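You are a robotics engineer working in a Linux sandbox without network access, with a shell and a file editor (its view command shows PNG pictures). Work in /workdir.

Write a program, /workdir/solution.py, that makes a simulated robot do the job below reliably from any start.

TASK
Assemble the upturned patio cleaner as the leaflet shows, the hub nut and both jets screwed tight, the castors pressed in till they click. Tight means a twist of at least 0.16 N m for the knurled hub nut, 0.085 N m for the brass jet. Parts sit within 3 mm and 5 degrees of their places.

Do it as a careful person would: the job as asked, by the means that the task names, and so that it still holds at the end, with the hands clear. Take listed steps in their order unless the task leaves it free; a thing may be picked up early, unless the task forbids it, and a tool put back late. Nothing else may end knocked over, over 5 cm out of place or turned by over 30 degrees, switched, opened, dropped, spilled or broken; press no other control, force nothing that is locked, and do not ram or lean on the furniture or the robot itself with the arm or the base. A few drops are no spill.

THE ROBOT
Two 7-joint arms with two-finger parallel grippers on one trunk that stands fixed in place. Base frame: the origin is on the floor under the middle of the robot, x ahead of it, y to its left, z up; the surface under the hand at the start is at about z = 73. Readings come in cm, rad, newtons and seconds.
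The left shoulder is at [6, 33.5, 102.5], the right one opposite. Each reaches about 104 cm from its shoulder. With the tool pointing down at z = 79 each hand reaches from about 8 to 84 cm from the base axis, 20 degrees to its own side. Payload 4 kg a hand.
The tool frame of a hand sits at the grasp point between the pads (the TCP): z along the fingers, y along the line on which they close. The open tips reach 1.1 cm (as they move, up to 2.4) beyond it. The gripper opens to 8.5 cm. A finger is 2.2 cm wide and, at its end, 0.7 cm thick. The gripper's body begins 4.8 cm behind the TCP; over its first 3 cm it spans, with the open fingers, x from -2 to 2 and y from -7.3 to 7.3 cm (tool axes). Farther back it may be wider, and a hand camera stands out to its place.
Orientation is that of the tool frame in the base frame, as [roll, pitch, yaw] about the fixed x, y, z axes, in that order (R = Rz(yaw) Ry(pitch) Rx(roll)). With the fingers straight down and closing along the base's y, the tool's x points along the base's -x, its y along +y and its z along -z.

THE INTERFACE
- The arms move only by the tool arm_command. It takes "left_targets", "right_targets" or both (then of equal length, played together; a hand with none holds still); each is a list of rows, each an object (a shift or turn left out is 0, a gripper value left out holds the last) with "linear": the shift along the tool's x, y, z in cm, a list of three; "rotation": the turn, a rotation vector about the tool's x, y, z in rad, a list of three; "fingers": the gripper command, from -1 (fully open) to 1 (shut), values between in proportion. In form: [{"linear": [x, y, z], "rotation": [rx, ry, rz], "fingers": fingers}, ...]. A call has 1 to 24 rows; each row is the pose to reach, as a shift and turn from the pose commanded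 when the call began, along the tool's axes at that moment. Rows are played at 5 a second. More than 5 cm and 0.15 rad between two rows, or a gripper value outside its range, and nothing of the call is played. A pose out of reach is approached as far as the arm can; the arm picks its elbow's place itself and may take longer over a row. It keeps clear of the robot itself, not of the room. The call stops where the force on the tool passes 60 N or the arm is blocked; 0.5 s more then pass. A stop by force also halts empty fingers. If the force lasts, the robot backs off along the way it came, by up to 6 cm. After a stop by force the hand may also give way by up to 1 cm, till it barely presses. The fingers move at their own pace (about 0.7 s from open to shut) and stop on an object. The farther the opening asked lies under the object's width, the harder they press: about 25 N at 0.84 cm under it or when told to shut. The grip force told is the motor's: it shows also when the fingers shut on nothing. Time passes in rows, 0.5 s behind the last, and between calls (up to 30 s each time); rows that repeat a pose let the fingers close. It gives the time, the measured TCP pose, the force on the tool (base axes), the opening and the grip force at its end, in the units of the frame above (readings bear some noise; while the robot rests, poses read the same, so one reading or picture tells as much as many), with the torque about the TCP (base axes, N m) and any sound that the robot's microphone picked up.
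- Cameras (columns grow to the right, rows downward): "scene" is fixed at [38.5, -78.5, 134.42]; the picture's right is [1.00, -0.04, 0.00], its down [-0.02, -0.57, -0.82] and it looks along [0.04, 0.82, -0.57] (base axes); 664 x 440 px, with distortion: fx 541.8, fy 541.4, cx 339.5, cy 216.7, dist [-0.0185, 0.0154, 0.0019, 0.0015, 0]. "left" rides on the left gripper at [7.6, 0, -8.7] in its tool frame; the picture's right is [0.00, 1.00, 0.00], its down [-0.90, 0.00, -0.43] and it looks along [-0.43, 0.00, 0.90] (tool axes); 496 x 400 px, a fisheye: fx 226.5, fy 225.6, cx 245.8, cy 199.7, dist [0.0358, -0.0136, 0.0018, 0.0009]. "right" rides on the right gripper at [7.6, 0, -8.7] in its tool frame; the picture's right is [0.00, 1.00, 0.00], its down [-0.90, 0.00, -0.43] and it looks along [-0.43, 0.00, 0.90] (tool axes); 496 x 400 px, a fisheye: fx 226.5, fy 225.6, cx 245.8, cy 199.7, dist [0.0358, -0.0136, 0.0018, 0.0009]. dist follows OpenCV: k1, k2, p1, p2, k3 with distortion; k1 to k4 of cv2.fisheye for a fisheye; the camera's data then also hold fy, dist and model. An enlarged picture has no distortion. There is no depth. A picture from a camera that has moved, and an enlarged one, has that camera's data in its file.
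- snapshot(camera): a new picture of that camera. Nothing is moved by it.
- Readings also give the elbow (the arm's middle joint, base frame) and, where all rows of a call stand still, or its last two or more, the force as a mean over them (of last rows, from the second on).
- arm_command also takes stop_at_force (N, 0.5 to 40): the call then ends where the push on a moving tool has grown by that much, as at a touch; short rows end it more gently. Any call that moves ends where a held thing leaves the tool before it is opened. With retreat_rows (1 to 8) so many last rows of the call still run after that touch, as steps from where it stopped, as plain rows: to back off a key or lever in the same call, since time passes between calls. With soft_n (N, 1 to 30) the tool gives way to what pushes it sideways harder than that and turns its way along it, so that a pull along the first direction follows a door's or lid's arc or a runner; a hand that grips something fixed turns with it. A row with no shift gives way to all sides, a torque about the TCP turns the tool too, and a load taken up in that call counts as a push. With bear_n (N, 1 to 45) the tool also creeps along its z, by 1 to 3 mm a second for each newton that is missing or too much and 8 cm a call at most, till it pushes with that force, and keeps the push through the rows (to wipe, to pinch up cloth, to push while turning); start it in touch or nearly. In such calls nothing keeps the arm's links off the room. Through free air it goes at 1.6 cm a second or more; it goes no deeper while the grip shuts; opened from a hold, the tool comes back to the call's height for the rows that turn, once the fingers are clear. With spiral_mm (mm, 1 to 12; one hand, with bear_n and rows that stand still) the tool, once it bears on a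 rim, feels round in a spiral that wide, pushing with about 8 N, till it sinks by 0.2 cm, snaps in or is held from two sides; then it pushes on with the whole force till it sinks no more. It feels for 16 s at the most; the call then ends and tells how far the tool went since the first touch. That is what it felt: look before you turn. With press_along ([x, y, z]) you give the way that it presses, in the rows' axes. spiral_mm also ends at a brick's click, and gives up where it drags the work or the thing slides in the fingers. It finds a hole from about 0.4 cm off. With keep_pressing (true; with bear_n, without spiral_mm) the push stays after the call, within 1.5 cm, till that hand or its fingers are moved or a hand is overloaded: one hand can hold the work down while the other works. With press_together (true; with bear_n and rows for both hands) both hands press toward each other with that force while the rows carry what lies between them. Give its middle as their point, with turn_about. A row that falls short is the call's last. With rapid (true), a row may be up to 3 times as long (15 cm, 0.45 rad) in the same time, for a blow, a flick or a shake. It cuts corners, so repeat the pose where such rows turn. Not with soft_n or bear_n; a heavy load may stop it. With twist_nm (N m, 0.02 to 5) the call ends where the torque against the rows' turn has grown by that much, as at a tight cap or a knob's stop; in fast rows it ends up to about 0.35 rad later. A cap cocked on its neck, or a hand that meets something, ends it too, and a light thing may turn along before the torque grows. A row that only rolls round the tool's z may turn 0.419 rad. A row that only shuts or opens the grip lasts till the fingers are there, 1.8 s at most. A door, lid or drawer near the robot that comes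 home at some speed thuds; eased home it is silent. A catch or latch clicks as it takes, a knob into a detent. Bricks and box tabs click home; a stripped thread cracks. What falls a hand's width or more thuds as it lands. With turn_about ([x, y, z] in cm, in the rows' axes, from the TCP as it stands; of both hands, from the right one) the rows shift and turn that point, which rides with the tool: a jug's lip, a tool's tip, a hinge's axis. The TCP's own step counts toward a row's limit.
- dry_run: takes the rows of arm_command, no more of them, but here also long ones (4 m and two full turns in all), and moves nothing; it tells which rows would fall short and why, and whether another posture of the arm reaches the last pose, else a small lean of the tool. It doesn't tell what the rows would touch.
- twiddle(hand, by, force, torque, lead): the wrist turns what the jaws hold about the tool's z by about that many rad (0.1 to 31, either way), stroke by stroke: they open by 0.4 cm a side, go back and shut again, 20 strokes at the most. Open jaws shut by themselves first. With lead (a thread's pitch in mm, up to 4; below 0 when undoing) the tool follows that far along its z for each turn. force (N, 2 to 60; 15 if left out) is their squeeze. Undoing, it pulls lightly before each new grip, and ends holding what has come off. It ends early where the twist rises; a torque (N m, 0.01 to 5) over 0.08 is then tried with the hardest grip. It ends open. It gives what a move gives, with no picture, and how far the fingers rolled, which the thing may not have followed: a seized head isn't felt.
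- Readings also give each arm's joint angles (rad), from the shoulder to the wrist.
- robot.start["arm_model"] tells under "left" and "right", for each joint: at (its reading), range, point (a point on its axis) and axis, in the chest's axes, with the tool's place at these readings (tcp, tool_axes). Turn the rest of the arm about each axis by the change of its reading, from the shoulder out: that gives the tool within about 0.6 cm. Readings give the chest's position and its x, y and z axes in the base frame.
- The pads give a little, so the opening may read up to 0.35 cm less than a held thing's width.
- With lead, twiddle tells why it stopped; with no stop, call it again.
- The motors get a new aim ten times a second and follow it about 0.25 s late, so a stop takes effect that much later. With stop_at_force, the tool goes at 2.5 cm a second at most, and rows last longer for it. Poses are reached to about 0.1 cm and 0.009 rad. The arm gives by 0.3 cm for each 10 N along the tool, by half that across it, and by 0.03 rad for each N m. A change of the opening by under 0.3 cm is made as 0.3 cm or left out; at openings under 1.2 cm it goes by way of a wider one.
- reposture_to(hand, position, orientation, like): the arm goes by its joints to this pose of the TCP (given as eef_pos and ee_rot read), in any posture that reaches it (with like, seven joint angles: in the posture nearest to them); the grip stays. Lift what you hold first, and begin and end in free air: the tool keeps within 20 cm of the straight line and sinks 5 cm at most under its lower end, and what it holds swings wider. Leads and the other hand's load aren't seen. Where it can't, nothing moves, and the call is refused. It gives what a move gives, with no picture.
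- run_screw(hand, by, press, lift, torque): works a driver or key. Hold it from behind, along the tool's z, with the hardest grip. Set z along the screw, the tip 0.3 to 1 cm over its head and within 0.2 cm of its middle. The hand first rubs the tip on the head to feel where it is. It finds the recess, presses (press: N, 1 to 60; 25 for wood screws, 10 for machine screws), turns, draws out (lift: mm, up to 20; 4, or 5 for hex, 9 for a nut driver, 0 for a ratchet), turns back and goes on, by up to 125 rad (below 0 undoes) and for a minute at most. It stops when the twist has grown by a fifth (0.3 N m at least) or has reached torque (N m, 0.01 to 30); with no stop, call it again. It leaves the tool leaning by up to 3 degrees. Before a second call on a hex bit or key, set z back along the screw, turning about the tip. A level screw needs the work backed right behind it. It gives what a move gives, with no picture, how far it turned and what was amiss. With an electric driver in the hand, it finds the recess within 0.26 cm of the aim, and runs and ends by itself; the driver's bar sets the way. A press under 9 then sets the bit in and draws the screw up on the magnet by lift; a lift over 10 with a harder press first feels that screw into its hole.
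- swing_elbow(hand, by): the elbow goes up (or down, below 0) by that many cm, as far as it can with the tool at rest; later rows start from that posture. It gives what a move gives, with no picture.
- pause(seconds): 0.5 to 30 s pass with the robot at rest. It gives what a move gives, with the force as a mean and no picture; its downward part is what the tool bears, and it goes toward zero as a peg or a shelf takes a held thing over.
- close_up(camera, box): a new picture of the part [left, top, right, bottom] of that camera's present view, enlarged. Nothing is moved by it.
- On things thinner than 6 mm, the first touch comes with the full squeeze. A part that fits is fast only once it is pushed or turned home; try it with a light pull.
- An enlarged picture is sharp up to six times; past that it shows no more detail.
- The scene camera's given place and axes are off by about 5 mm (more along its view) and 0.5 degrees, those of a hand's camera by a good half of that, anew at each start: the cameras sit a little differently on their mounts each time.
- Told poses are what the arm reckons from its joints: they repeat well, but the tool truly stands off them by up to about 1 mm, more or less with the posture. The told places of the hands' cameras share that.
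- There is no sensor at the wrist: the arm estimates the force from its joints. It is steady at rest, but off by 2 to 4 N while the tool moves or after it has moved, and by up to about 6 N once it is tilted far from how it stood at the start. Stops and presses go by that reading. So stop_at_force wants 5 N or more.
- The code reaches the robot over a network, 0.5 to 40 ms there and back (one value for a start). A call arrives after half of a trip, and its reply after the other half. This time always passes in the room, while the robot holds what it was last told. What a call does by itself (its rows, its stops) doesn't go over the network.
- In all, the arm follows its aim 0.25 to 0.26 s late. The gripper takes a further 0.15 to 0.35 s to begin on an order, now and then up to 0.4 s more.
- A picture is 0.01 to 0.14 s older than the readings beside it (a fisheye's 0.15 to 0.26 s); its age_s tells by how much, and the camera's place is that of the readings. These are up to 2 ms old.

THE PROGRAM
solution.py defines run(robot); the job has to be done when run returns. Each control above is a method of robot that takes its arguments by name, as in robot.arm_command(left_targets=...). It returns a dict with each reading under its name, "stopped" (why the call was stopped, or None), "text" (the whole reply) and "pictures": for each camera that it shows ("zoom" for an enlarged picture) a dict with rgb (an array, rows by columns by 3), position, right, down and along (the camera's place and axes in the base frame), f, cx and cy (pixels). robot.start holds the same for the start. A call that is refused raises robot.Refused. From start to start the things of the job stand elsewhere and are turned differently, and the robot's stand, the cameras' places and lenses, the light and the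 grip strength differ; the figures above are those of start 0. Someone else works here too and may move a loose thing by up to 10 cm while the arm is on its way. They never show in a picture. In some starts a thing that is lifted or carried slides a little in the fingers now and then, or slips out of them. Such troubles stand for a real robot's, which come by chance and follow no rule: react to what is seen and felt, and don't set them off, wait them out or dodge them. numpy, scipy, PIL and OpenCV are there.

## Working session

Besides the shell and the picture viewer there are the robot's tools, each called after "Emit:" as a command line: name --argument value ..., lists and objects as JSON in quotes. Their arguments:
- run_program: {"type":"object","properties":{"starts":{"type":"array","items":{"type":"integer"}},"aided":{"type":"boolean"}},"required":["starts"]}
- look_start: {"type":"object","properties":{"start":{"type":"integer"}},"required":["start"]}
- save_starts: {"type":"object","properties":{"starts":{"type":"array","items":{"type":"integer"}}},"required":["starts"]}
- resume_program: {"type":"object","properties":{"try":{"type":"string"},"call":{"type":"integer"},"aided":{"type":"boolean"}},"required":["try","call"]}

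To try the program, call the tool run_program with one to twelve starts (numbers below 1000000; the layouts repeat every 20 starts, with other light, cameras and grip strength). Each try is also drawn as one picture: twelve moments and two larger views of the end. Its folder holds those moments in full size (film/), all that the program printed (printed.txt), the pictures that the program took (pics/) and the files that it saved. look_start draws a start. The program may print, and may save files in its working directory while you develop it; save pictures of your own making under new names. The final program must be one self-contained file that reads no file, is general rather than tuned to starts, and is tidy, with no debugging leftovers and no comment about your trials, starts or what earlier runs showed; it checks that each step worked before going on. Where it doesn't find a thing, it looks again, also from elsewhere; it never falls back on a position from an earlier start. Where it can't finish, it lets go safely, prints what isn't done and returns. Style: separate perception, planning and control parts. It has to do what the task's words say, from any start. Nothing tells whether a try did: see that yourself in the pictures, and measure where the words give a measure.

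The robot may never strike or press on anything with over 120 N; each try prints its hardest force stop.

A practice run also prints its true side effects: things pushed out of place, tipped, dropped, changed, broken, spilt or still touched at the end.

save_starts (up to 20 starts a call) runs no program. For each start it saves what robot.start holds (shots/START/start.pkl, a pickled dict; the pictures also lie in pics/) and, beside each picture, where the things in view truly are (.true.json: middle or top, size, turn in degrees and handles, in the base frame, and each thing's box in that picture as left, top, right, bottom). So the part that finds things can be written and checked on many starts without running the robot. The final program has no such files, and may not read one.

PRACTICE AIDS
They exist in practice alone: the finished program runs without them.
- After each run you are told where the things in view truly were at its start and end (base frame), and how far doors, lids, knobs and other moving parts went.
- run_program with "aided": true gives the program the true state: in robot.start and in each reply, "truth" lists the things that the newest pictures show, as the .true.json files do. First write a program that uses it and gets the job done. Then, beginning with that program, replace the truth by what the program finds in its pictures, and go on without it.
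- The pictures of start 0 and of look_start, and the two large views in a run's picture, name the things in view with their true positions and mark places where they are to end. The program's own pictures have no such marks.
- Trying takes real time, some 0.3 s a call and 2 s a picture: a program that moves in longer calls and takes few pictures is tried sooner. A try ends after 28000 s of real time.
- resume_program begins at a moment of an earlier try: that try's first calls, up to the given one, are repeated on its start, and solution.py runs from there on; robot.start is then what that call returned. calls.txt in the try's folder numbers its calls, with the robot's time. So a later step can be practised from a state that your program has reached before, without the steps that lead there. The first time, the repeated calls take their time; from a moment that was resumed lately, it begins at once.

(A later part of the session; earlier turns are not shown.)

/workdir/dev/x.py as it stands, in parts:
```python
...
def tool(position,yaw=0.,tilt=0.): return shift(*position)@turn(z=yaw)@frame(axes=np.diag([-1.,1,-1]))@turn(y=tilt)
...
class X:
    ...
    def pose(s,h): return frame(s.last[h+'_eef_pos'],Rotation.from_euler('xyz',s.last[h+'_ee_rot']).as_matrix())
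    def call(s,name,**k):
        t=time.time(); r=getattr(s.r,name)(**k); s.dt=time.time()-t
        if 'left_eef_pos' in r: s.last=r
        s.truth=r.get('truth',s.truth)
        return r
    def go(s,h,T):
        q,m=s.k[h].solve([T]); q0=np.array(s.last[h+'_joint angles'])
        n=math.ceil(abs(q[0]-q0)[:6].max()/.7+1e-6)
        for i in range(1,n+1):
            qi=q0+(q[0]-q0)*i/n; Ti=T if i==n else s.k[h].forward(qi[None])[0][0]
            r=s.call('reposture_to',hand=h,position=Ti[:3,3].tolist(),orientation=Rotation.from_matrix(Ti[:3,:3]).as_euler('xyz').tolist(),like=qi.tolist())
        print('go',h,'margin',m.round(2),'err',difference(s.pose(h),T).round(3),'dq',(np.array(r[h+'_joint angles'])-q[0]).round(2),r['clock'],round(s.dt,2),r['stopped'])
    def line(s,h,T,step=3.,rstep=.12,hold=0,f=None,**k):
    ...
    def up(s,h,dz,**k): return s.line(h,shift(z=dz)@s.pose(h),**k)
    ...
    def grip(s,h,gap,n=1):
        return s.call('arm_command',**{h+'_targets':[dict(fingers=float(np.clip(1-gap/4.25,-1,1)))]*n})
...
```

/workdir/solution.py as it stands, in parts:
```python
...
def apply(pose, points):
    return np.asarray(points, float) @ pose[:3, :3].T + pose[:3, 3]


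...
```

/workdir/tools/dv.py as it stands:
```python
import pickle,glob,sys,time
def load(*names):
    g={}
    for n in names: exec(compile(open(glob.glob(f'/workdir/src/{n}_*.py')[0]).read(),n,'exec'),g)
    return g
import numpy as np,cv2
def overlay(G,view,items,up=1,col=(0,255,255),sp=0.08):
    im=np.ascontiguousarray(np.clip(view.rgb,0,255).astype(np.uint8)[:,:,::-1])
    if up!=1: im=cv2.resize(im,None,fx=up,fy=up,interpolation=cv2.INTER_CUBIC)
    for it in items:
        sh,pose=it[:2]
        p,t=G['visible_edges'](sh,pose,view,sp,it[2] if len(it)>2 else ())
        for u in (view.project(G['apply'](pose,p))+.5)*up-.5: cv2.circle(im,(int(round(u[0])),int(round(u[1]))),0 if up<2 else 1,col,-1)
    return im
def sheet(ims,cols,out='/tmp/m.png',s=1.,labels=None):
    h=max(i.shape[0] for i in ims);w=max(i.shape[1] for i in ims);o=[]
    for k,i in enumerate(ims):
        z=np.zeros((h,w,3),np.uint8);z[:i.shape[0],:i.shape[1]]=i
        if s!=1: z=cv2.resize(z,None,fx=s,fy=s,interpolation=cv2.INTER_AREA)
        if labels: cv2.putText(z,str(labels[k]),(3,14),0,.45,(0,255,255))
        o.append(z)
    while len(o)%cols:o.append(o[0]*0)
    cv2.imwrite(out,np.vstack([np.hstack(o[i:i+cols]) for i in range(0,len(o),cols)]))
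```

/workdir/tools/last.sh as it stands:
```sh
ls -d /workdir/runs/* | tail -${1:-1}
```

Emit:
resume_program --try "012_start0" --call 242 --aided true

```text
start 0: the program ran to its end; ended at 631 s after 28 calls; force stops 0; side effects: none; picture: runs/013_start0/film.png
truly, at the start (base frame, cm): patio cleaner deck middle [41.2, 3.1, 75.9], turned 98.0 degrees; ball bearing middle [60.4, 9.0, 73.6], turned 40.0 degrees; seal collar middle [34.2, 20.8, 73.4], turned 63.0 degrees; spray bar middle [47.0, 21.3, 73.6], turned -2.0 degrees; knurled hub nut middle [38.1, 27.3, 73.7], turned -142.0 degrees; castor middle [30.7, -19.6, 74.0], turned -117.0 degrees; castor middle [62.2, -30.5, 74.0], turned 167.0 degrees; castor middle [59.3, -17.4, 74.1], turned 159.0 degrees; castor middle [42.2, -26.0, 74.0], turned 144.0 degrees; brass jet middle [60.4, -10.6, 73.8], turned 171.0 degrees; brass jet middle [60.0, -2.6, 73.8], turned 112.0 degrees; grease tin middle [53.5, 32.3, 73.8], turned -75.0 degrees; cup seal middle [49.8, -33.8, 73.4], turned -90.0 degrees; hollow dowel middle [56.5, -34.0, 73.6], turned -90.0 degrees; cup seal middle [42.9, -34.1, 73.4], turned -90.0 degrees; brown mailer right inner wall middle [38.7, 33.7, 73.1], turned to -0.0 degrees (shut 90.0, open 0.0)
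truly, at the end (base frame, cm): patio cleaner deck middle [41.3, 3.1, 75.9], turned 99.0 degrees; ball bearing middle [41.3, 3.1, 74.8], turned 41.0 degrees; seal collar middle [41.3, 3.0, 75.9], turned 63.0 degrees; spray bar middle [41.3, 3.1, 76.9], turned 97.0 degrees; knurled hub nut middle [41.3, 3.1, 78.3], turned -139.0 degrees; castor middle [29.8, 11.9, 76.9], turned 113.0 degrees; castor middle [62.2, -30.5, 74.0], turned 167.0 degrees; castor middle [59.3, -17.4, 74.1], turned 159.0 degrees; castor middle [32.5, -7.7, 76.9], turned 133.0 degrees; brass jet middle [40.3, 10.8, 77.7], turned -14.0 degrees; brass jet middle [60.0, -2.6, 73.8], turned 112.0 degrees; brown mailer right inner wall middle [38.7, 33.7, 73.1], turned to -0.0 degrees (shut 90.0, open 0.0); seal retainer middle [36.5, -40.2, 73.5], turned -90.0 degrees; seal retainer middle [43.1, -40.7, 73.5], turned -90.0 degrees; cup seal middle [36.8, -33.6, 73.4], turned -90.0 degrees; alloy pump head middle [36.0, -57.0, 75.5], turned -90.0 degrees
truly, parts that move: brown mailer right inner wall turns from 90 (shut) to 0 (open) degrees: -0 at the start, -0 to -0 on the way, -0 at the end; brown mailer right wall top turns from 90 (shut) to 0 (open) degrees: -0 at the start, -0 to -0 on the way, -0 at the end
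-0.01 -0.01  0.02] 602.7 1.08 None
 fine 2 [ 0.05   0.082  0.09   0.008 -0.001  0.   ]
over 605.5 [29.84, 12.16, 82.84] [-3.138, 0.007, -1.169] F [0.0, 0.4, 0.1] T [0.0, -0.06, 0.17] gap 0.0 19.9 [] 0.4
       ([29.8, 12.0, 77.0], 113.0, 0) ([41.2, 3.1, 75.9], 98.0, 0)
down 607.5 [29.82, 12.13, 82.29] [-3.141, -0.002, -1.171] F [-1.2, -0.8, 0.2] T [0.07, -0.14, 0.09] gap 0.0 15.4 ["stopped in row 7 (left hand): the force on the tool changed by as much as was asked; the commanded pose now lies on the row's line, as far along as the tool got"] 0.43
       ([29.8, 12.0, 77.0], 113.0, 0) ([41.2, 3.1, 75.9], 98.0, 0)
82.25
bear12 609.6 [29.84, 12.09, 82.26] [3.14, 0.002, -1.171] F [-1.7, 1.7, 13.1] T [0.0, -0.04, 0.08] gap 0.0 15.1 [] 0.45
       ([29.8, 12.0, 77.0], 113.0, 0) ([41.2, 3.1, 75.9], 98.0, 0)
bear15 611.8 [29.82, 12.09, 82.26] [-3.141, 0.0, -1.171] F [-0.8, 2.1, 15.5] T [0.01, -0.05, 0.08] gap 0.0 15.0 [] 0.45
       ([29.8, 12.0, 77.0], 113.0, 0) ([41.2, 3.1, 75.9], 98.0, 0)
bear18 614.0 [29.82, 12.09, 82.25] [-3.14, 0.0, -1.171] F [-1.0, 2.6, 18.2] T [0.04, -0.03, 0.09] gap 0.0 14.7 [] 0.45
       ([29.8, 12.0, 77.0], 113.0, 0) ([41.2, 3.1, 75.9], 98.0, 0)
bear21 616.2 [29.8, 12.12, 82.15] [-3.14, 0.003, -1.171] F [-0.8, 4.9, 19.0] T [0.0, -0.12, 0.08] gap 0.0 15.1 ['heard: snap'] 0.46
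       ([29.8, 12.0, 76.9], 113.0, 0) ([41.2, 3.1, 75.9], 98.0, 0)
bear24 618.4 [29.81, 12.11, 82.15] [3.141, 0.003, -1.171] F [-2.9, 5.2, 24.8] T [0.06, 0.0, 0.08] gap 0.0 15.1 [] 0.45
       ([29.8, 12.0, 76.9], 113.0, 0) ([41.3, 3.1, 75.9], 98.0, 0)
bear27 620.6 [29.8, 12.11, 82.14] [-3.14, 0.002, -1.171] F [-1.8, 4.0, 26.6] T [0.04, 0.02, 0.11] gap 0.0 14.7 [] 0.47
       ([29.8, 12.0, 76.9], 113.0, 0) ([41.3, 3.1, 75.9], 98.0, 0)
bear30 622.8 [29.81, 12.11, 82.14] [3.141, 0.002, -1.171] F [-3.8, 4.0, 29.7] T [0.07, 0.06, 0.11] gap 0.0 14.8 [] 0.46
       ([29.8, 12.0, 76.9], 113.0, 0) ([41.3, 3.1, 75.9], 98.0, 0)
bear34 625.0 [29.81, 12.1, 82.14] [-3.138, 0.002, -1.171] F [-2.4, 4.9, 31.9] T [0.08, 0.02, 0.13] gap 0.0 15.1 [] 0.45
       ([29.8, 12.0, 76.9], 113.0, 0) ([41.3, 3.1, 75.9], 99.0, 0)
bear38 627.1 [29.8, 12.09, 82.13] [-3.138, 0.002, -1.171] F [-3.4, 6.1, 40.1] T [0.13, 0.03, 0.13] gap 0.0 15.0 [] 0.45
       ([29.8, 12.0, 76.9], 113.0, 0) ([41.3, 3.1, 75.9], 99.0, 0)
open 631.1 [29.81, 12.08, 85.71] [3.138, 0.002, -1.171] F [0.5, -0.8, -1.2] T [0.0, 0.0, 0.07] gap 0.0 19.9 [] 0.47
       ([29.8, 11.9, 76.9], 113.0, 0) ([41.3, 3.1, 75.9], 99.0, 0)
```

```bash
cd /workdir && cut -c1-220 $(sh tools/last.sh)/printed.txt | grep -v fine | head -14
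```

```text
go left margin [0.34] err [ 0.01   0.022 -0.02  -0.002 -0.001  0.   ] dq [ 0.01 -0.    0.02  0.   -0.01 -0.01  0.02] 602.7 1.08 None
over 605.5 [29.84, 12.16, 82.84] [-3.138, 0.007, -1.169] F [0.0, 0.4, 0.1] T [0.0, -0.06, 0.17] gap 0.0 19.9 [] 0.4
       ([29.8, 12.0, 77.0], 113.0, 0) ([41.2, 3.1, 75.9], 98.0, 0)
down 607.5 [29.82, 12.13, 82.29] [-3.141, -0.002, -1.171] F [-1.2, -0.8, 0.2] T [0.07, -0.14, 0.09] gap 0.0 15.4 ["stopped in row 7 (left hand): the force on the tool changed by as much as was asked; the commanded pose n
       ([29.8, 12.0, 77.0], 113.0, 0) ([41.2, 3.1, 75.9], 98.0, 0)
82.25
bear12 609.6 [29.84, 12.09, 82.26] [3.14, 0.002, -1.171] F [-1.7, 1.7, 13.1] T [0.0, -0.04, 0.08] gap 0.0 15.1 [] 0.45
       ([29.8, 12.0, 77.0], 113.0, 0) ([41.2, 3.1, 75.9], 98.0, 0)
bear15 611.8 [29.82, 12.09, 82.26] [-3.141, 0.0, -1.171] F [-0.8, 2.1, 15.5] T [0.01, -0.05, 0.08] gap 0.0 15.0 [] 0.45
       ([29.8, 12.0, 77.0], 113.0, 0) ([41.2, 3.1, 75.9], 98.0, 0)
bear18 614.0 [29.82, 12.09, 82.25] [-3.14, 0.0, -1.171] F [-1.0, 2.6, 18.2] T [0.04, -0.03, 0.09] gap 0.0 14.7 [] 0.45
       ([29.8, 12.0, 77.0], 113.0, 0) ([41.2, 3.1, 75.9], 98.0, 0)
bear21 616.2 [29.8, 12.12, 82.15] [-3.14, 0.003, -1.171] F [-0.8, 4.9, 19.0] T [0.0, -0.12, 0.08] gap 0.0 15.1 ['heard: snap'] 0.46
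       ([29.8, 12.0, 76.9], 113.0, 0) ([41.2, 3.1, 75.9], 98.0, 0)
```

```bash
cd /workdir && cat > /tmp/e.py <<'EOF'
def run(robot):
    import builtins,io,contextlib
    x=X(robot,robot.start['arm_model']); known={}
    def pic(h,box,tag):
        r=x.call('close_up',camera=h,box=box)
        x.log.append(dict(tag=tag,hand=h,pic=r['pictures']['zoom'],truth=x.truth,last={k:v for k,v in x.last.items() if k not in('pictures','truth')}))
    def zoom(h,pt,rad,tag):
        T=x.pose(h); pos=apply(T,[7.64,0,-8.66]); half=max(30,226*rad/np.linalg.norm(pos-pt)); ax=np.array([[0,1,0],[-.9027,0,-.4303],[-.4303,0,.9027]])@T[:3,:3].T
        q=ax@(np.array(pt)-pos); rr=np.hypot(*q[:2]); th=math.atan2(rr,q[2]); u=226*th*(1+.0358*th**2-.0136*th**4)*q[:2]/max(rr,1e-9)+[245.8,199.7]
        pic(h,[max(0,int(u[0]-half)),max(0,int(u[1]-half)),min(496,int(u[0]+half)),min(400,int(u[1]+half))],tag)
    def settle(h): x.call('pause',seconds=.5)
    names=('bearing','collar','spray bar','hub nut','brass jet','castor')
    park={'left':tool([36,44,103],math.pi),'right':tool([36,-44,103],math.pi)}
    with contextlib.redirect_stdout(io.StringIO()):
      x.go('right',park['right'])
      for h,ys in (('left',(30,11)),('right',(-27,-8))):
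        seen=[]
        for i,(cx,cy) in enumerate([(33,ys[0]),(57,ys[0]),(57,ys[1]),(33,ys[1])]):
            x.go(h,tool([cx-7.6,cy,98],math.pi)); settle(h); pic(h,[133,0,358,225],'survey')
            for t in list(x.truth):
                if 'size' in t and abs(t['centre'][0]-cx)<=12.5+(t['centre'][0]>60)*5 and abs(t['centre'][1]-cy)<=9.6+(abs(t['centre'][1])>30)*6:
                    zoom(h,t['centre'],4.5 if max(t['size'])<9 or 'deck' in t['name'] else 11,'far '+t['name'])
                    if any(n in t['name'] for n in names) or 'deck' in t['name']: seen.append(t)
            if i in(1,3):
                for s in(-1,1): zoom(h,apply(x.pose(h),[0,s*4.6,.3]),2.6,'open')
                x.grip(h,0,3); zoom(h,apply(x.pose(h),[0,0,1.2]),2.6,'shut'); x.grip(h,8.5,3)
        for t in seen:
            c=np.array(t['centre']); yaw=(.4 if h=='left' else -.4) if c[0]>50 else (2.5 if h=='left' else -2.5)
            x.go(h,tool([c[0],c[1],92],yaw)); x.line(h,tool([c[0],c[1],85 if 'deck' in t['name'] else 83],yaw),hold=2); zoom(h,c,4.5 if max(t['size'])<9 or 'deck' in t['name'] else 11,'near '+t['name']); x.log[-1]['was']=t
            x.up(h,9)
        x.go(h,park[h])
    pickle.dump(x.log,open('log.pkl','wb'))
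EOF
cat src/a_*.py src/f_*.py dev/x.py /tmp/e.py > solution.py
```

```text
(no output)
```

Emit:
run_program --starts '[1,2,3,4,5,6,7,8,9,10]' --aided true

```text
start 1: the program ran to its end; ended at 141 s after 114 calls; force stops 0; side effects: none; picture: runs/014_start1/film.png
truly, at the start (base frame, cm): patio cleaner deck middle [48.0, 8.5, 75.9], turned -90.0 degrees; ball bearing middle [51.6, 25.3, 73.6], turned -64.0 degrees; seal collar middle [45.7, 41.0, 73.4], turned -101.0 degrees; spray bar middle [49.2, 31.8, 73.6], turned 2.0 degrees; knurled hub nut middle [37.6, 26.0, 73.7], turned -135.0 degrees; castor middle [36.1, -10.2, 74.3], turned -11.0 degrees; castor middle [33.3, -17.3, 74.0], turned -159.0 degrees; castor middle [30.8, -1.6, 74.0], turned -105.0 degrees; castor middle [59.1, -9.2, 74.2], turned 154.0 degrees; brass jet middle [32.1, 10.5, 73.8], turned 63.0 degrees; brass jet middle [50.2, -19.1, 73.8], turned -130.0 degrees; hollow dowel middle [56.5, -24.0, 73.6], turned -90.0 degrees; cup seal middle [49.8, -23.8, 73.4], turned -90.0 degrees; cup seal middle [42.9, -24.1, 73.4], turned -90.0 degrees; grease tin middle [53.5, 42.3, 73.8], turned -75.0 degrees; leaflet middle [78.1, 1.6, 86.3], turned -90.0 degrees
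truly, at the end (base frame, cm): patio cleaner deck middle [48.0, 8.5, 75.9], turned -90.0 degrees; ball bearing middle [51.6, 25.3, 73.6], turned -64.0 degrees; seal collar middle [45.7, 41.0, 73.4], turned -101.0 degrees; spray bar middle [49.2, 31.8, 73.6], turned 2.0 degrees; knurled hub nut middle [37.6, 26.0, 73.7], turned -135.0 degrees; castor middle [36.1, -10.2, 74.3], turned -11.0 degrees; castor middle [33.3, -17.3, 74.0], turned -159.0 degrees; castor middle [30.8, -1.6, 74.0], turned -105.0 degrees; castor middle [59.1, -9.2, 74.2], turned 154.0 degrees; brass jet middle [32.1, 10.5, 73.8], turned 63.0 degrees; brass jet middle [50.2, -19.1, 73.8], turned -130.0 degrees; alloy pump head middle [36.0, -47.0, 75.5], turned -90.0 degrees; brown mailer right inner wall middle [38.7, 43.7, 73.1], turned to -0.0 degrees (shut 90.0, open 0.0); brown mailer right wall top middle [38.7, 46.7, 73.1], turned to -0.0 degrees (shut 90.0, open 0.0); brown mailer right outer wall middle [38.7, 49.8, 73.1], turned to -0.0 degrees (shut 90.0, open 0.0); brown mailer right front ear middle [31.4, 51.0, 73.1], turned to -0.0 degrees (shut 90.0, open 0.0)
truly, parts that move: brown mailer right inner wall turns from 90 (shut) to 0 (open) degrees: -0 at the start, -0 to -0 on the way, -0 at the end; brown mailer right wall top turns from 90 (shut) to 0 (open) degrees: -0 at the start, -0 to -0 on the way, -0 at the end; brown mailer right front ear turns from 90 (shut) to 0 (open) degrees: -0 at the start, -0 to -0 on the way, -0 at the end; brown mailer right outer wall turns from 90 (shut) to 0 (open) degrees: -0 at the start, -0 to -0 on the way, -0 at the end; brown mailer right back ear turns from 90 (shut) to 0 (open) degrees: 0 at the start, 0 to 0 on the way, 0 at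 the end; brown mailer right lid wing turns from 90 (shut) to 0 (open) degrees: 0 at the start, 0 to 0 on the way, 0 at the end

start 2: the program ran to its end; ended at 147 s after 114 calls; force stops 0; side effects: none; picture: runs/014_start2/film.png
truly, at the start (base frame, cm): patio cleaner deck middle [49.4, 0.4, 75.9], turned -86.0 degrees; ball bearing middle [46.6, 16.3, 73.6], turned -97.0 degrees; seal collar middle [36.6, 25.7, 73.4], turned -150.0 degrees; spray bar middle [55.4, 21.9, 73.6], turned 1.0 degrees; knurled hub nut middle [30.8, 12.8, 73.7], turned -49.0 degrees; castor middle [30.5, 4.8, 74.0], turned 128.0 degrees; castor middle [30.9, -2.5, 74.0], turned -45.0 degrees; castor middle [29.5, -10.9, 74.0], turned 126.0 degrees; castor middle [41.6, -26.0, 74.0], turned -146.0 degrees; brass jet middle [33.3, -27.2, 73.8], turned 42.0 degrees; brass jet middle [63.2, -16.3, 73.8], turned -128.0 degrees; cup seal middle [49.8, -33.8, 73.4], turned -90.0 degrees; cup seal middle [42.9, -34.1, 73.4], turned -90.0 degrees; hollow dowel middle [56.5, -34.0, 73.6], turned -90.0 degrees; cup seal middle [36.8, -33.6, 73.4], turned -90.0 degrees; seal retainer middle [49.7, -40.4, 73.5], turned -90.0 degrees
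truly, at the end (base frame, cm): patio cleaner deck middle [49.4, 0.4, 75.9], turned -86.0 degrees; ball bearing middle [46.6, 16.3, 73.6], turned -97.0 degrees; seal collar middle [36.6, 25.7, 73.4], turned -150.0 degrees; spray bar middle [55.4, 21.9, 73.6], turned 1.0 degrees; knurled hub nut middle [30.8, 12.8, 73.7], turned -49.0 degrees; castor middle [30.5, 4.8, 74.0], turned 128.0 degrees; castor middle [30.9, -2.5, 74.0], turned -45.0 degrees; castor middle [29.5, -10.9, 74.0], turned 126.0 degrees; castor middle [41.6, -26.0, 74.0], turned -146.0 degrees; brass jet middle [33.3, -27.2, 73.8], turned 42.0 degrees; brass jet middle [63.2, -16.3, 73.8], turned -128.0 degrees; seal retainer middle [36.5, -40.2, 73.5], turned -90.0 degrees; alloy pump head middle [36.0, -57.0, 75.5], turned -90.0 degrees; brown mailer right outer wall middle [38.7, 39.9, 73.1], turned to -0.0 degrees (shut 90.0, open 0.0); brown mailer right front ear middle [31.4, 41.0, 73.1], turned to -0.0 degrees (shut 90.0, open 0.0); seal retainer middle [43.1, -40.7, 73.5], turned -90.0 degrees
truly, parts that move: brown mailer right front ear turns from 90 (shut) to 0 (open) degrees: -0 at the start, -0 to -0 on the way, -0 at the end; brown mailer right inner wall turns from 90 (shut) to 0 (open) degrees: -0 at the start, -0 to -0 on the way, -0 at the end; brown mailer right wall top turns from 90 (shut) to 0 (open) degrees: -0 at the start, -0 to -0 on the way, -0 at the end; brown mailer right outer wall turns from 90 (shut) to 0 (open) degrees: -0 at the start, -0 to -0 on the way, -0 at the end; brown mailer right back ear turns from 90 (shut) to 0 (open) degrees: 0 at the start, 0 to 0 on the way, 0 at the end; brown mailer right lid wing turns from 90 (shut) to 0 (open) degrees: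 0 at the start, 0 to 0 on the way, 0 at the end; brown mailer front wall turns from 90 (shut) to 0 (open) degrees: 0 at the start, 0 to 0 on the way, 0 at the end

start 3: the program ran to its end; ended at 159 s after 117 calls; force stops 0; side effects: none; picture: runs/014_start3/film.png
truly, at the start (base frame, cm): patio cleaner deck middle [55.9, 4.6, 75.9], turned -88.0 degrees; ball bearing middle [62.7, 26.3, 73.6], turned 109.0 degrees; seal collar middle [33.3, -3.6, 73.4], turned -65.0 degrees; spray bar middle [50.2, 26.6, 73.6], turned -175.0 degrees; knurled hub nut middle [37.0, 2.1, 73.7], turned -65.0 degrees; castor middle [64.4, -19.0, 74.0], turned 71.0 degrees; castor middle [40.4, 18.2, 74.0], turned 178.0 degrees; castor middle [54.6, -19.9, 74.0], turned 85.0 degrees; castor middle [39.3, -15.8, 74.0], turned -20.0 degrees; brass jet middle [46.4, -19.3, 73.8], turned 112.0 degrees; brass jet middle [67.3, -9.9, 73.8], turned 140.0 degrees; grease tin middle [58.5, 37.3, 73.8], turned -75.0 degrees; brown mailer right inner wall middle [43.7, 38.7, 73.1], turned to -0.0 degrees (shut 90.0, open 0.0); brown mailer right wall top middle [43.7, 41.7, 73.1], turned to -0.0 degrees (shut 90.0, open 0.0); brown mailer right outer wall middle [43.7, 44.8, 73.1], turned to -0.0 degrees (shut 90.0, open 0.0); brown mailer right back ear middle [51.0, 46.0, 73.1], turned to 0.0 degrees (shut 90.0, open 0.0)
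truly, at the end (base frame, cm): patio cleaner deck middle [55.9, 4.6, 75.9], turned -88.0 degrees; ball bearing middle [62.7, 26.3, 73.6], turned 109.0 degrees; seal collar middle [33.3, -3.6, 73.4], turned -65.0 degrees; spray bar middle [50.2, 26.6, 73.6], turned -175.0 degrees; knurled hub nut middle [37.0, 2.1, 73.7], turned -65.0 degrees; castor middle [64.4, -19.0, 74.0], turned 71.0 degrees; castor middle [40.4, 18.2, 74.0], turned 178.0 degrees; castor middle [54.6, -19.9, 74.0], turned 85.0 degrees; castor middle [39.3, -15.8, 74.0], turned -20.0 degrees; brass jet middle [46.4, -19.3, 73.8], turned 112.0 degrees; brass jet middle [67.3, -9.9, 73.8], turned 140.0 degrees; alloy pump head middle [41.0, -52.0, 75.5], turned -90.0 degrees; brown mailer right front ear middle [36.4, 46.0, 73.1], turned to -0.0 degrees (shut 90.0, open 0.0); brown mailer right outer wall middle [43.7, 44.8, 73.1], turned to -0.0 degrees (shut 90.0, open 0.0); brown mailer right wall top middle [43.7, 41.7, 73.1], turned to -0.0 degrees (shut 90.0, open 0.0); seal retainer middle [41.5, -35.2, 73.5], turned -90.0 degrees
truly, parts that move: brown mailer right inner wall turns from 90 (shut) to 0 (open) degrees: -0 at the start, -0 to -0 on the way, -0 at the end; brown mailer right wall top turns from 90 (shut) to 0 (open) degrees: -0 at the start, -0 to -0 on the way, -0 at the end; brown mailer right outer wall turns from 90 (shut) to 0 (open) degrees: -0 at the start, -0 to -0 on the way, -0 at the end; brown mailer right back ear turns from 90 (shut) to 0 (open) degrees: 0 at the start, 0 to 0 on the way, 0 at the end; brown mailer right front ear turns from 90 (shut) to 0 (open) degrees: -0 at the start, -0 to -0 on the way, -0 at the end; brown mailer right lid wing turns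 from 90 (shut) to 0 (open) degrees: 0 at the start, 0 to 0 on the way, 0 at the end; brown mailer front wall turns from 90 (shut) to 0 (open) degrees: 0 at the start, 0 to 0 on the way, 0 at the end

start 4: the program ran to its end; ended at 145 s after 122 calls; force stops 0; side effects: none; picture: runs/014_start4/film.png
truly, at the start (base frame, cm): patio cleaner deck middle [43.7, 8.4, 75.9], turned -90.0 degrees; ball bearing middle [35.4, 34.2, 73.6], turned -16.0 degrees; seal collar middle [40.5, 28.5, 73.4], turned 24.0 degrees; spray bar middle [27.9, 28.7, 73.6], turned -97.0 degrees; knurled hub nut middle [54.9, 34.0, 73.7], turned 27.0 degrees; castor middle [28.7, -8.4, 74.0], turned 135.0 degrees; castor middle [23.5, 5.6, 74.0], turned 126.0 degrees; castor middle [25.1, 14.1, 74.0], turned -141.0 degrees; castor middle [51.4, -6.5, 76.2], turned -67.0 degrees; brass jet middle [24.7, -1.8, 73.8], turned -9.0 degrees; brass jet middle [58.6, 5.1, 73.8], turned 33.0 degrees; grease tin middle [48.5, 42.3, 73.8], turned -75.0 degrees; leaflet middle [73.7, 1.4, 86.3], turned -87.0 degrees; hollow dowel middle [51.5, -24.0, 73.6], turned -90.0 degrees; brown mailer right lid wing middle [48.4, 51.8, 73.1], turned to 0.0 degrees (shut 90.0, open 0.0); brown mailer right inner wall middle [33.7, 43.7, 73.1], turned to -0.0 degrees (shut 90.0, open 0.0)
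truly, at the end (base frame, cm): patio cleaner deck middle [43.7, 8.4, 75.9], turned -90.0 degrees; ball bearing middle [35.4, 34.2, 73.6], turned -16.0 degrees; seal collar middle [40.5, 28.5, 73.4], turned 24.0 degrees; spray bar middle [27.9, 28.7, 73.6], turned -97.0 degrees; knurled hub nut middle [54.9, 34.0, 73.7], turned 27.0 degrees; castor middle [28.7, -8.4, 74.0], turned 135.0 degrees; castor middle [23.5, 5.6, 74.0], turned 126.0 degrees; castor middle [25.1, 14.1, 74.0], turned -141.0 degrees; castor middle [51.4, -6.5, 76.2], turned -67.0 degrees; brass jet middle [24.7, -1.8, 73.8], turned -9.0 degrees; brass jet middle [58.6, 5.1, 73.8], turned 33.0 degrees; alloy pump head middle [31.0, -47.0, 75.5], turned -90.0 degrees; brown mailer right inner wall middle [33.7, 43.7, 73.1], turned to -0.0 degrees (shut 90.0, open 0.0); brown mailer right wall top middle [33.7, 46.7, 73.1], turned to -0.0 degrees (shut 90.0, open 0.0); brown mailer right outer wall middle [33.7, 49.8, 73.1], turned to -0.0 degrees (shut 90.0, open 0.0); brown mailer right back ear middle [41.0, 51.0, 73.1], turned to 0.0 degrees (shut 90.0, open 0.0)
truly, parts that move: brown mailer right lid wing turns from 90 (shut) to 0 (open) degrees: 0 at the start, 0 to 0 on the way, 0 at the end; brown mailer right inner wall turns from 90 (shut) to 0 (open) degrees: -0 at the start, -0 to -0 on the way, -0 at the end; brown mailer right back ear turns from 90 (shut) to 0 (open) degrees: 0 at the start, 0 to 0 on the way, 0 at the end; brown mailer right wall top turns from 90 (shut) to 0 (open) degrees: -0 at the start, -0 to -0 on the way, -0 at the end; brown mailer right front ear turns from 90 (shut) to 0 (open) degrees: -0 at the start, -0 to -0 on the way, -0 at the end; brown mailer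 right outer wall turns from 90 (shut) to 0 (open) degrees: -0 at the start, -0 to -0 on the way, -0 at the end

start 5: the program ran to its end; ended at 163 s after 122 calls; force stops 0; side effects: none; picture: runs/014_start5/film.png
truly, at the start (base frame, cm): patio cleaner deck middle [48.0, 8.5, 75.9], turned -90.0 degrees; ball bearing middle [63.3, 8.0, 73.6], turned 168.0 degrees; seal collar middle [66.8, 31.2, 73.4], turned -114.0 degrees; spray bar middle [36.7, 31.2, 73.6], turned 135.0 degrees; knurled hub nut middle [30.8, 16.1, 73.7], turned -38.0 degrees; castor middle [29.7, 1.6, 74.0], turned 16.0 degrees; castor middle [29.7, -8.9, 74.0], turned 10.0 degrees; castor middle [63.5, -8.4, 74.0], turned 111.0 degrees; castor middle [39.5, -6.1, 76.2], turned -112.0 degrees; brass jet middle [40.6, -16.0, 73.8], turned -20.0 degrees; brass jet middle [54.7, -14.9, 73.8], turned -122.0 degrees; grease tin middle [53.5, 42.3, 73.8], turned -75.0 degrees; brown mailer right inner wall middle [38.7, 43.7, 73.1], turned to -0.0 degrees (shut 90.0, open 0.0); brown mailer right lid wing middle [53.4, 51.8, 73.1], turned to 0.0 degrees (shut 90.0, open 0.0); brown mailer right back ear middle [46.0, 51.0, 73.1], turned to 0.0 degrees (shut 90.0, open 0.0); brown mailer right wall top middle [38.7, 46.7, 73.1], turned to -0.0 degrees (shut 90.0, open 0.0)
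truly, at the end (base frame, cm): patio cleaner deck middle [48.0, 8.5, 75.9], turned -90.0 degrees; ball bearing middle [63.3, 8.0, 73.6], turned 168.0 degrees; seal collar middle [66.8, 31.2, 73.4], turned -114.0 degrees; spray bar middle [36.7, 31.2, 73.6], turned 135.0 degrees; knurled hub nut middle [30.8, 16.1, 73.7], turned -38.0 degrees; castor middle [29.7, 1.6, 74.0], turned 16.0 degrees; castor middle [29.7, -8.9, 74.0], turned 10.0 degrees; castor middle [63.5, -8.4, 74.0], turned 111.0 degrees; castor middle [39.5, -6.1, 76.2], turned -112.0 degrees; brass jet middle [40.6, -16.0, 73.8], turned -20.0 degrees; brass jet middle [54.7, -14.9, 73.8], turned -122.0 degrees; alloy pump head middle [36.0, -47.0, 75.5], turned -90.0 degrees; brown mailer right inner wall middle [38.7, 43.7, 73.1], turned to -0.0 degrees (shut 90.0, open 0.0); brown mailer right wall top middle [38.7, 46.7, 73.1], turned to -0.0 degrees (shut 90.0, open 0.0); brown mailer right outer wall middle [38.7, 49.8, 73.1], turned to -0.0 degrees (shut 90.0, open 0.0); brown mailer right front ear middle [31.4, 51.0, 73.1], turned to -0.0 degrees (shut 90.0, open 0.0)
truly, parts that move: brown mailer right inner wall turns from 90 (shut) to 0 (open) degrees: -0 at the start, -0 to -0 on the way, -0 at the end; brown mailer right lid wing turns from 90 (shut) to 0 (open) degrees: 0 at the start, 0 to 0 on the way, 0 at the end; brown mailer right back ear turns from 90 (shut) to 0 (open) degrees: 0 at the start, 0 to 0 on the way, 0 at the end; brown mailer right wall top turns from 90 (shut) to 0 (open) degrees: -0 at the start, -0 to -0 on the way, -0 at the end; brown mailer right outer wall turns from 90 (shut) to 0 (open) degrees: -0 at the start, -0 to -0 on the way, -0 at the end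; brown mailer right front ear turns from 90 (shut) to 0 (open) degrees: -0 at the start, -0 to -0 on the way, -0 at the end

start 6: the program ran to its end; ended at 150 s after 117 calls; force stops 0; side effects: none; picture: runs/014_start6/film.png
truly, at the start (base frame, cm): patio cleaner deck middle [53.0, 8.5, 75.9], turned -90.0 degrees; ball bearing middle [52.6, 24.7, 73.6], turned 62.0 degrees; seal collar middle [69.1, 18.8, 73.4], turned 170.0 degrees; spray bar middle [36.0, 16.7, 73.6], turned -90.0 degrees; knurled hub nut middle [65.5, 27.5, 73.7], turned 77.0 degrees; castor middle [35.7, -6.1, 74.0], turned 31.0 degrees; castor middle [37.1, 3.2, 74.0], turned -96.0 degrees; castor middle [68.2, -0.5, 74.0], turned 157.0 degrees; castor middle [68.4, -16.6, 74.0], turned -159.0 degrees; brass jet middle [40.6, -15.8, 73.8], turned -55.0 degrees; brass jet middle [50.4, -15.6, 73.8], turned -134.0 degrees; cup seal middle [41.8, -23.6, 73.4], turned -90.0 degrees; grease tin middle [58.5, 42.3, 73.8], turned -75.0 degrees; cup seal middle [47.9, -24.1, 73.4], turned -90.0 degrees; brown mailer right inner wall middle [43.7, 43.7, 73.1], turned to -0.0 degrees (shut 90.0, open 0.0); cup seal middle [54.8, -23.8, 73.4], turned -90.0 degrees
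truly, at the end (base frame, cm): patio cleaner deck middle [53.0, 8.5, 75.9], turned -90.0 degrees; ball bearing middle [52.6, 24.7, 73.6], turned 62.0 degrees; seal collar middle [69.1, 18.8, 73.4], turned 170.0 degrees; spray bar middle [36.0, 16.7, 73.6], turned -90.0 degrees; knurled hub nut middle [65.5, 27.5, 73.7], turned 77.0 degrees; castor middle [35.7, -6.1, 74.0], turned 31.0 degrees; castor middle [37.1, 3.2, 74.0], turned -96.0 degrees; castor middle [68.2, -0.5, 74.0], turned 157.0 degrees; castor middle [68.4, -16.6, 74.0], turned -159.0 degrees; brass jet middle [40.6, -15.8, 73.8], turned -55.0 degrees; brass jet middle [50.4, -15.6, 73.8], turned -134.0 degrees; alloy pump head middle [41.0, -47.0, 75.5], turned -90.0 degrees; brown mailer right front ear middle [36.4, 51.0, 73.1], turned to -0.0 degrees (shut 90.0, open 0.0); brown mailer right inner wall middle [43.7, 43.7, 73.1], turned to -0.0 degrees (shut 90.0, open 0.0); brown mailer right wall top middle [43.7, 46.7, 73.1], turned to -0.0 degrees (shut 90.0, open 0.0); brown mailer right outer wall middle [43.7, 49.8, 73.1], turned to -0.0 degrees (shut 90.0, open 0.0)
truly, parts that move: brown mailer right inner wall turns from 90 (shut) to 0 (open) degrees: -0 at the start, -0 to -0 on the way, -0 at the end; brown mailer right wall top turns from 90 (shut) to 0 (open) degrees: -0 at the start, -0 to -0 on the way, -0 at the end; brown mailer right front ear turns from 90 (shut) to 0 (open) degrees: -0 at the start, -0 to -0 on the way, -0 at the end; brown mailer right outer wall turns from 90 (shut) to 0 (open) degrees: -0 at the start, -0 to -0 on the way, -0 at the end; brown mailer right back ear turns from 90 (shut) to 0 (open) degrees: 0 at the start, 0 to 0 on the way, 0 at the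 end; brown mailer right lid wing turns from 90 (shut) to 0 (open) degrees: 0 at the start, 0 to 0 on the way, 0 at the end

start 7: the program ran to its end; ended at 156 s after 126 calls; force stops 0; side effects: none; picture: runs/014_start7/film.png
truly, at the start (base frame, cm): patio cleaner deck middle [44.5, 1.1, 75.9], turned -179.0 degrees; ball bearing middle [52.2, 17.9, 73.6], turned 92.0 degrees; seal collar middle [41.2, 18.2, 73.4], turned -121.0 degrees; spray bar middle [35.3, 24.5, 73.6], turned 177.0 degrees; knurled hub nut middle [26.0, -16.7, 73.7], turned -24.0 degrees; castor middle [45.3, -23.4, 74.0], turned -26.0 degrees; castor middle [48.3, -14.8, 74.0], turned -98.0 degrees; castor middle [25.7, -0.5, 74.0], turned -34.0 degrees; castor middle [56.5, -26.5, 74.0], turned -149.0 degrees; brass jet middle [33.3, -13.5, 73.8], turned 110.0 degrees; brass jet middle [26.8, -27.1, 73.8], turned 54.0 degrees; hollow dowel middle [51.5, -34.0, 73.6], turned -90.0 degrees; hollow dowel middle [51.5, -40.5, 73.6], turned -90.0 degrees; cup seal middle [44.8, -33.8, 73.4], turned -90.0 degrees; seal retainer middle [44.7, -40.4, 73.5], turned -90.0 degrees; seal retainer middle [38.1, -40.7, 73.5], turned -90.0 degrees
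truly, at the end (base frame, cm): patio cleaner deck middle [44.5, 1.1, 75.9], turned -179.0 degrees; ball bearing middle [52.2, 17.9, 73.6], turned 92.0 degrees; seal collar middle [41.2, 18.2, 73.4], turned -121.0 degrees; spray bar middle [35.3, 24.5, 73.6], turned 177.0 degrees; knurled hub nut middle [26.0, -16.7, 73.7], turned -24.0 degrees; castor middle [45.3, -23.4, 74.0], turned -26.0 degrees; castor middle [48.3, -14.8, 74.0], turned -98.0 degrees; castor middle [25.7, -0.5, 74.0], turned -34.0 degrees; castor middle [56.5, -26.5, 74.0], turned -149.0 degrees; brass jet middle [33.3, -13.5, 73.8], turned 110.0 degrees; brass jet middle [26.8, -27.1, 73.8], turned 54.0 degrees; seal retainer middle [38.1, -40.7, 73.5], turned -90.0 degrees; brown mailer right outer wall middle [33.7, 39.8, 73.1], turned to -0.0 degrees (shut 90.0, open 0.0); seal retainer middle [31.5, -40.2, 73.5], turned -90.0 degrees; brown mailer right back ear middle [41.0, 41.0, 73.1], turned to 0.0 degrees (shut 90.0, open 0.0); alloy pump head middle [31.0, -57.0, 75.5], turned -90.0 degrees
truly, parts that move: brown mailer right inner wall turns from 90 (shut) to 0 (open) degrees: -0 at the start, -0 to -0 on the way, -0 at the end; brown mailer right wall top turns from 90 (shut) to 0 (open) degrees: -0 at the start, -0 to -0 on the way, -0 at the end; brown mailer right front ear turns from 90 (shut) to 0 (open) degrees: -0 at the start, -0 to -0 on the way, -0 at the end; brown mailer right outer wall turns from 90 (shut) to 0 (open) degrees: -0 at the start, -0 to -0 on the way, -0 at the end; brown mailer right lid wing turns from 90 (shut) to 0 (open) degrees: 0 at the start, 0 to 0 on the way, 0 at the end; brown mailer right back ear turns from 90 (shut) to 0 (open) degrees: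 0 at the start, 0 to 0 on the way, 0 at the end; brown mailer back wall turns from 90 (shut) to 0 (open) degrees: -0 at the start, -0 to -0 on the way, -0 at the end

start 8: the program ran to its end; ended at 143 s after 114 calls; force stops 0; side effects: none; picture: runs/014_start8/film.png
truly, at the start (base frame, cm): patio cleaner deck middle [49.8, -5.7, 75.9], turned -90.0 degrees; ball bearing middle [52.8, 17.2, 73.6], turned 22.0 degrees; seal collar middle [36.5, 9.4, 73.4], turned 78.0 degrees; spray bar middle [36.5, 19.0, 73.6], turned 176.0 degrees; knurled hub nut middle [51.1, 9.1, 73.7], turned -73.0 degrees; castor middle [45.0, -20.0, 74.0], turned -103.0 degrees; castor middle [32.4, -11.9, 74.0], turned -43.0 degrees; castor middle [63.0, -31.8, 74.0], turned 172.0 degrees; castor middle [30.4, -24.0, 74.0], turned -108.0 degrees; brass jet middle [62.1, -20.5, 73.8], turned -87.0 degrees; brass jet middle [32.6, -18.6, 73.8], turned 67.0 degrees; cup seal middle [49.8, -38.8, 73.4], turned -90.0 degrees; hollow dowel middle [56.5, -39.0, 73.6], turned -90.0 degrees; cup seal middle [42.9, -39.1, 73.4], turned -90.0 degrees; seal retainer middle [49.7, -45.4, 73.5], turned -90.0 degrees; hollow dowel middle [56.5, -45.5, 73.6], turned -90.0 degrees
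truly, at the end (base frame, cm): patio cleaner deck middle [49.8, -5.7, 75.9], turned -90.0 degrees; ball bearing middle [52.8, 17.2, 73.6], turned 22.0 degrees; seal collar middle [36.5, 9.4, 73.4], turned 78.0 degrees; spray bar middle [36.5, 19.0, 73.6], turned 176.0 degrees; knurled hub nut middle [51.1, 9.1, 73.7], turned -73.0 degrees; castor middle [45.0, -20.0, 74.0], turned -103.0 degrees; castor middle [32.4, -11.9, 74.0], turned -43.0 degrees; castor middle [63.0, -31.8, 74.0], turned 172.0 degrees; castor middle [30.4, -24.0, 74.0], turned -108.0 degrees; brass jet middle [62.1, -20.5, 73.8], turned -87.0 degrees; brass jet middle [32.6, -18.6, 73.8], turned 67.0 degrees; seal retainer middle [36.5, -45.2, 73.5], turned -90.0 degrees; cup seal middle [36.8, -38.6, 73.4], turned -90.0 degrees; brown mailer middle [38.7, 46.5, 73.1], turned -90.0 degrees; brown mailer front wall middle [31.3, 46.5, 73.1], turned to 0.0 degrees (shut 90.0, open 0.0); seal retainer middle [43.1, -45.7, 73.5], turned -90.0 degrees
truly, parts that move: brown mailer right inner wall turns from 90 (shut) to 0 (open) degrees: -0 at the start, -0 to -0 on the way, -0 at the end; brown mailer right wall top turns from 90 (shut) to 0 (open) degrees: -0 at the start, -0 to -0 on the way, -0 at the end; brown mailer right front ear turns from 90 (shut) to 0 (open) degrees: -0 at the start, -0 to -0 on the way, -0 at the end; brown mailer right outer wall turns from 90 (shut) to 0 (open) degrees: -0 at the start, -0 to -0 on the way, -0 at the end; brown mailer right back ear turns from 90 (shut) to 0 (open) degrees: 0 at the start, 0 to 0 on the way, 0 at the end; brown mailer right lid wing turns from 90 (shut) to 0 (open) degrees: 0 at the start, 0 to 0 on the way, 0 at the end; brown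 mailer front wall turns from 90 (shut) to 0 (open) degrees: 0 at the start, 0 to 0 on the way, 0 at the end; brown mailer back wall turns from 90 (shut) to 0 (open) degrees: -0 at the start, -0 to -0 on the way, -0 at the end

start 9: the program ran to its end; ended at 148 s after 115 calls; force stops 0; side effects: none; picture: runs/014_start9/film.png
truly, at the start (base frame, cm): patio cleaner deck middle [46.4, -1.0, 75.9], turned -94.0 degrees; ball bearing middle [29.0, -15.2, 73.6], turned -141.0 degrees; seal collar middle [58.6, 22.6, 73.4], turned -157.0 degrees; spray bar middle [50.1, 14.8, 73.6], turned 7.0 degrees; knurled hub nut middle [32.1, 22.1, 73.7], turned 1.0 degrees; castor middle [43.1, -27.1, 74.0], turned 70.0 degrees; castor middle [51.7, -24.2, 74.0], turned -95.0 degrees; castor middle [65.0, -29.8, 74.0], turned 125.0 degrees; castor middle [57.5, -23.7, 74.0], turned -132.0 degrees; brass jet middle [28.3, 5.1, 73.8], turned 20.0 degrees; brass jet middle [61.2, 2.2, 73.8], turned 111.0 degrees; hollow dowel middle [56.5, -34.0, 73.6], turned -90.0 degrees; cup seal middle [49.8, -33.8, 73.4], turned -90.0 degrees; grease tin middle [53.5, 32.3, 73.8], turned -75.0 degrees; cup seal middle [42.9, -34.1, 73.4], turned -90.0 degrees; hollow dowel middle [56.5, -40.5, 73.6], turned -90.0 degrees
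truly, at the end (base frame, cm): patio cleaner deck middle [46.4, -1.0, 75.9], turned -94.0 degrees; ball bearing middle [29.0, -15.2, 73.6], turned -141.0 degrees; seal collar middle [58.6, 22.6, 73.4], turned -157.0 degrees; spray bar middle [50.1, 14.8, 73.6], turned 7.0 degrees; knurled hub nut middle [32.1, 22.1, 73.7], turned 1.0 degrees; castor middle [43.1, -27.1, 74.0], turned 70.0 degrees; castor middle [51.7, -24.2, 74.0], turned -95.0 degrees; castor middle [65.0, -29.8, 74.0], turned 125.0 degrees; castor middle [57.5, -23.7, 74.0], turned -132.0 degrees; brass jet middle [28.3, 5.1, 73.8], turned 20.0 degrees; brass jet middle [61.2, 2.2, 73.8], turned 111.0 degrees; seal retainer middle [36.5, -40.2, 73.5], turned -90.0 degrees; alloy pump head middle [36.0, -57.0, 75.5], turned -90.0 degrees; brown mailer right outer wall middle [38.7, 39.8, 73.1], turned to -0.0 degrees (shut 90.0, open 0.0); brown mailer right front ear middle [31.4, 41.0, 73.1], turned to -0.0 degrees (shut 90.0, open 0.0); seal retainer middle [43.1, -40.7, 73.5], turned -90.0 degrees
truly, parts that move: brown mailer right inner wall turns from 90 (shut) to 0 (open) degrees: -0 at the start, -0 to -0 on the way, -0 at the end; brown mailer right wall top turns from 90 (shut) to 0 (open) degrees: -0 at the start, -0 to -0 on the way, -0 at the end; brown mailer right outer wall turns from 90 (shut) to 0 (open) degrees: -0 at the start, -0 to -0 on the way, -0 at the end; brown mailer right front ear turns from 90 (shut) to 0 (open) degrees: -0 at the start, -0 to -0 on the way, -0 at the end; brown mailer right back ear turns from 90 (shut) to 0 (open) degrees: 0 at the start, 0 to 0 on the way, 0 at the end; brown mailer right lid wing turns from 90 (shut) to 0 (open) degrees: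 0 at the start, 0 to 0 on the way, 0 at the end; brown mailer front wall turns from 90 (shut) to 0 (open) degrees: 0 at the start, 0 to 0 on the way, 0 at the end

start 10: the program ran to its end; ended at 162 s after 121 calls; force stops 0; side effects: none; picture: runs/014_start10/film.png
truly, at the start (base frame, cm): patio cleaner deck middle [48.0, 8.5, 75.9], turned -90.0 degrees; ball bearing middle [53.3, 29.1, 73.6], turned 139.0 degrees; seal collar middle [29.0, 11.8, 73.4], turned 55.0 degrees; spray bar middle [39.8, 32.3, 73.6], turned -23.0 degrees; knurled hub nut middle [31.8, 4.9, 73.7], turned -57.0 degrees; castor middle [63.1, 12.4, 74.0], turned 86.0 degrees; castor middle [40.8, 23.2, 74.0], turned -2.0 degrees; castor middle [31.6, 18.6, 74.0], turned 113.0 degrees; castor middle [58.2, -17.5, 74.0], turned -117.0 degrees; brass jet middle [44.3, -5.3, 73.8], turned 104.0 degrees; brass jet middle [63.3, -2.1, 73.8], turned -115.0 degrees; cup seal middle [49.8, -23.8, 73.4], turned -90.0 degrees; hollow dowel middle [56.5, -24.0, 73.6], turned -90.0 degrees; cup seal middle [42.9, -24.1, 73.4], turned -90.0 degrees; seal retainer middle [49.7, -30.4, 73.5], turned -90.0 degrees; hollow dowel middle [56.5, -30.5, 73.6], turned -90.0 degrees
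truly, at the end (base frame, cm): patio cleaner deck middle [48.0, 8.5, 75.9], turned -90.0 degrees; ball bearing middle [53.3, 29.1, 73.6], turned 139.0 degrees; seal collar middle [29.0, 11.8, 73.4], turned 55.0 degrees; spray bar middle [39.8, 32.3, 73.6], turned -23.0 degrees; knurled hub nut middle [31.8, 4.9, 73.7], turned -57.0 degrees; castor middle [63.1, 12.4, 74.0], turned 86.0 degrees; castor middle [40.8, 23.2, 74.0], turned -2.0 degrees; castor middle [31.6, 18.6, 74.0], turned 113.0 degrees; castor middle [58.2, -17.5, 74.0], turned -117.0 degrees; brass jet middle [44.3, -5.3, 73.8], turned 104.0 degrees; brass jet middle [63.3, -2.1, 73.8], turned -115.0 degrees; alloy pump head middle [36.0, -47.0, 75.5], turned -90.0 degrees; brown mailer right inner wall middle [38.7, 43.7, 73.1], turned to -0.0 degrees (shut 90.0, open 0.0); brown mailer right wall top middle [38.7, 46.7, 73.1], turned to -0.0 degrees (shut 90.0, open 0.0); brown mailer right outer wall middle [38.7, 49.9, 73.1], turned to -0.0 degrees (shut 90.0, open 0.0); brown mailer right front ear middle [31.4, 51.0, 73.1], turned to -0.0 degrees (shut 90.0, open 0.0)
truly, parts that move: brown mailer right inner wall turns from 90 (shut) to 0 (open) degrees: -0 at the start, -0 to -0 on the way, -0 at the end; brown mailer right wall top turns from 90 (shut) to 0 (open) degrees: -0 at the start, -0 to -0 on the way, -0 at the end; brown mailer right front ear turns from 90 (shut) to 0 (open) degrees: -0 at the start, -0 to -0 on the way, -0 at the end; brown mailer right outer wall turns from 90 (shut) to 0 (open) degrees: -0 at the start, -0 to -0 on the way, -0 at the end; brown mailer right back ear turns from 90 (shut) to 0 (open) degrees: 0 at the start, 0 to 0 on the way, 0 at the end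; brown mailer right lid wing turns from 90 (shut) to 0 (open) degrees: 0 at the start, 0 to 0 on the way, 0 at the end
```

```bash
cd /workdir && cat > tools/logs.py <<'EOF'
import pickle,glob
def log(s,run='014'): return pickle.load(open(f'/workdir/runs/{run}_start{s}/log.pkl','rb'))
EOF
python3 - <<'EOF'
import sys; sys.path.insert(0,'tools')
from dv import *; from logs import log
ims=[];lab=[]
for s in (1,3,4,5):
    for l in log(s):
        if l['tag']=='survey': ims.append(l['pic']['rgb'][:,:,::-1]); lab.append(s)
sheet(ims,8,s=.48,labels=lab)
ims=[];lab=[]
for s in (1,2,3,4,5,6,7,8):
    for l in [l for l in log(s) if l['tag'] in('open','shut')][3*(s%4):3*(s%4)+3]: ims.append(l['pic']['rgb'][:,:,::-1]); lab.append(s)
sheet(ims,6,'/tmp/n.png',s=.55,labels=lab)
EOF
```

```text
(no output)
```

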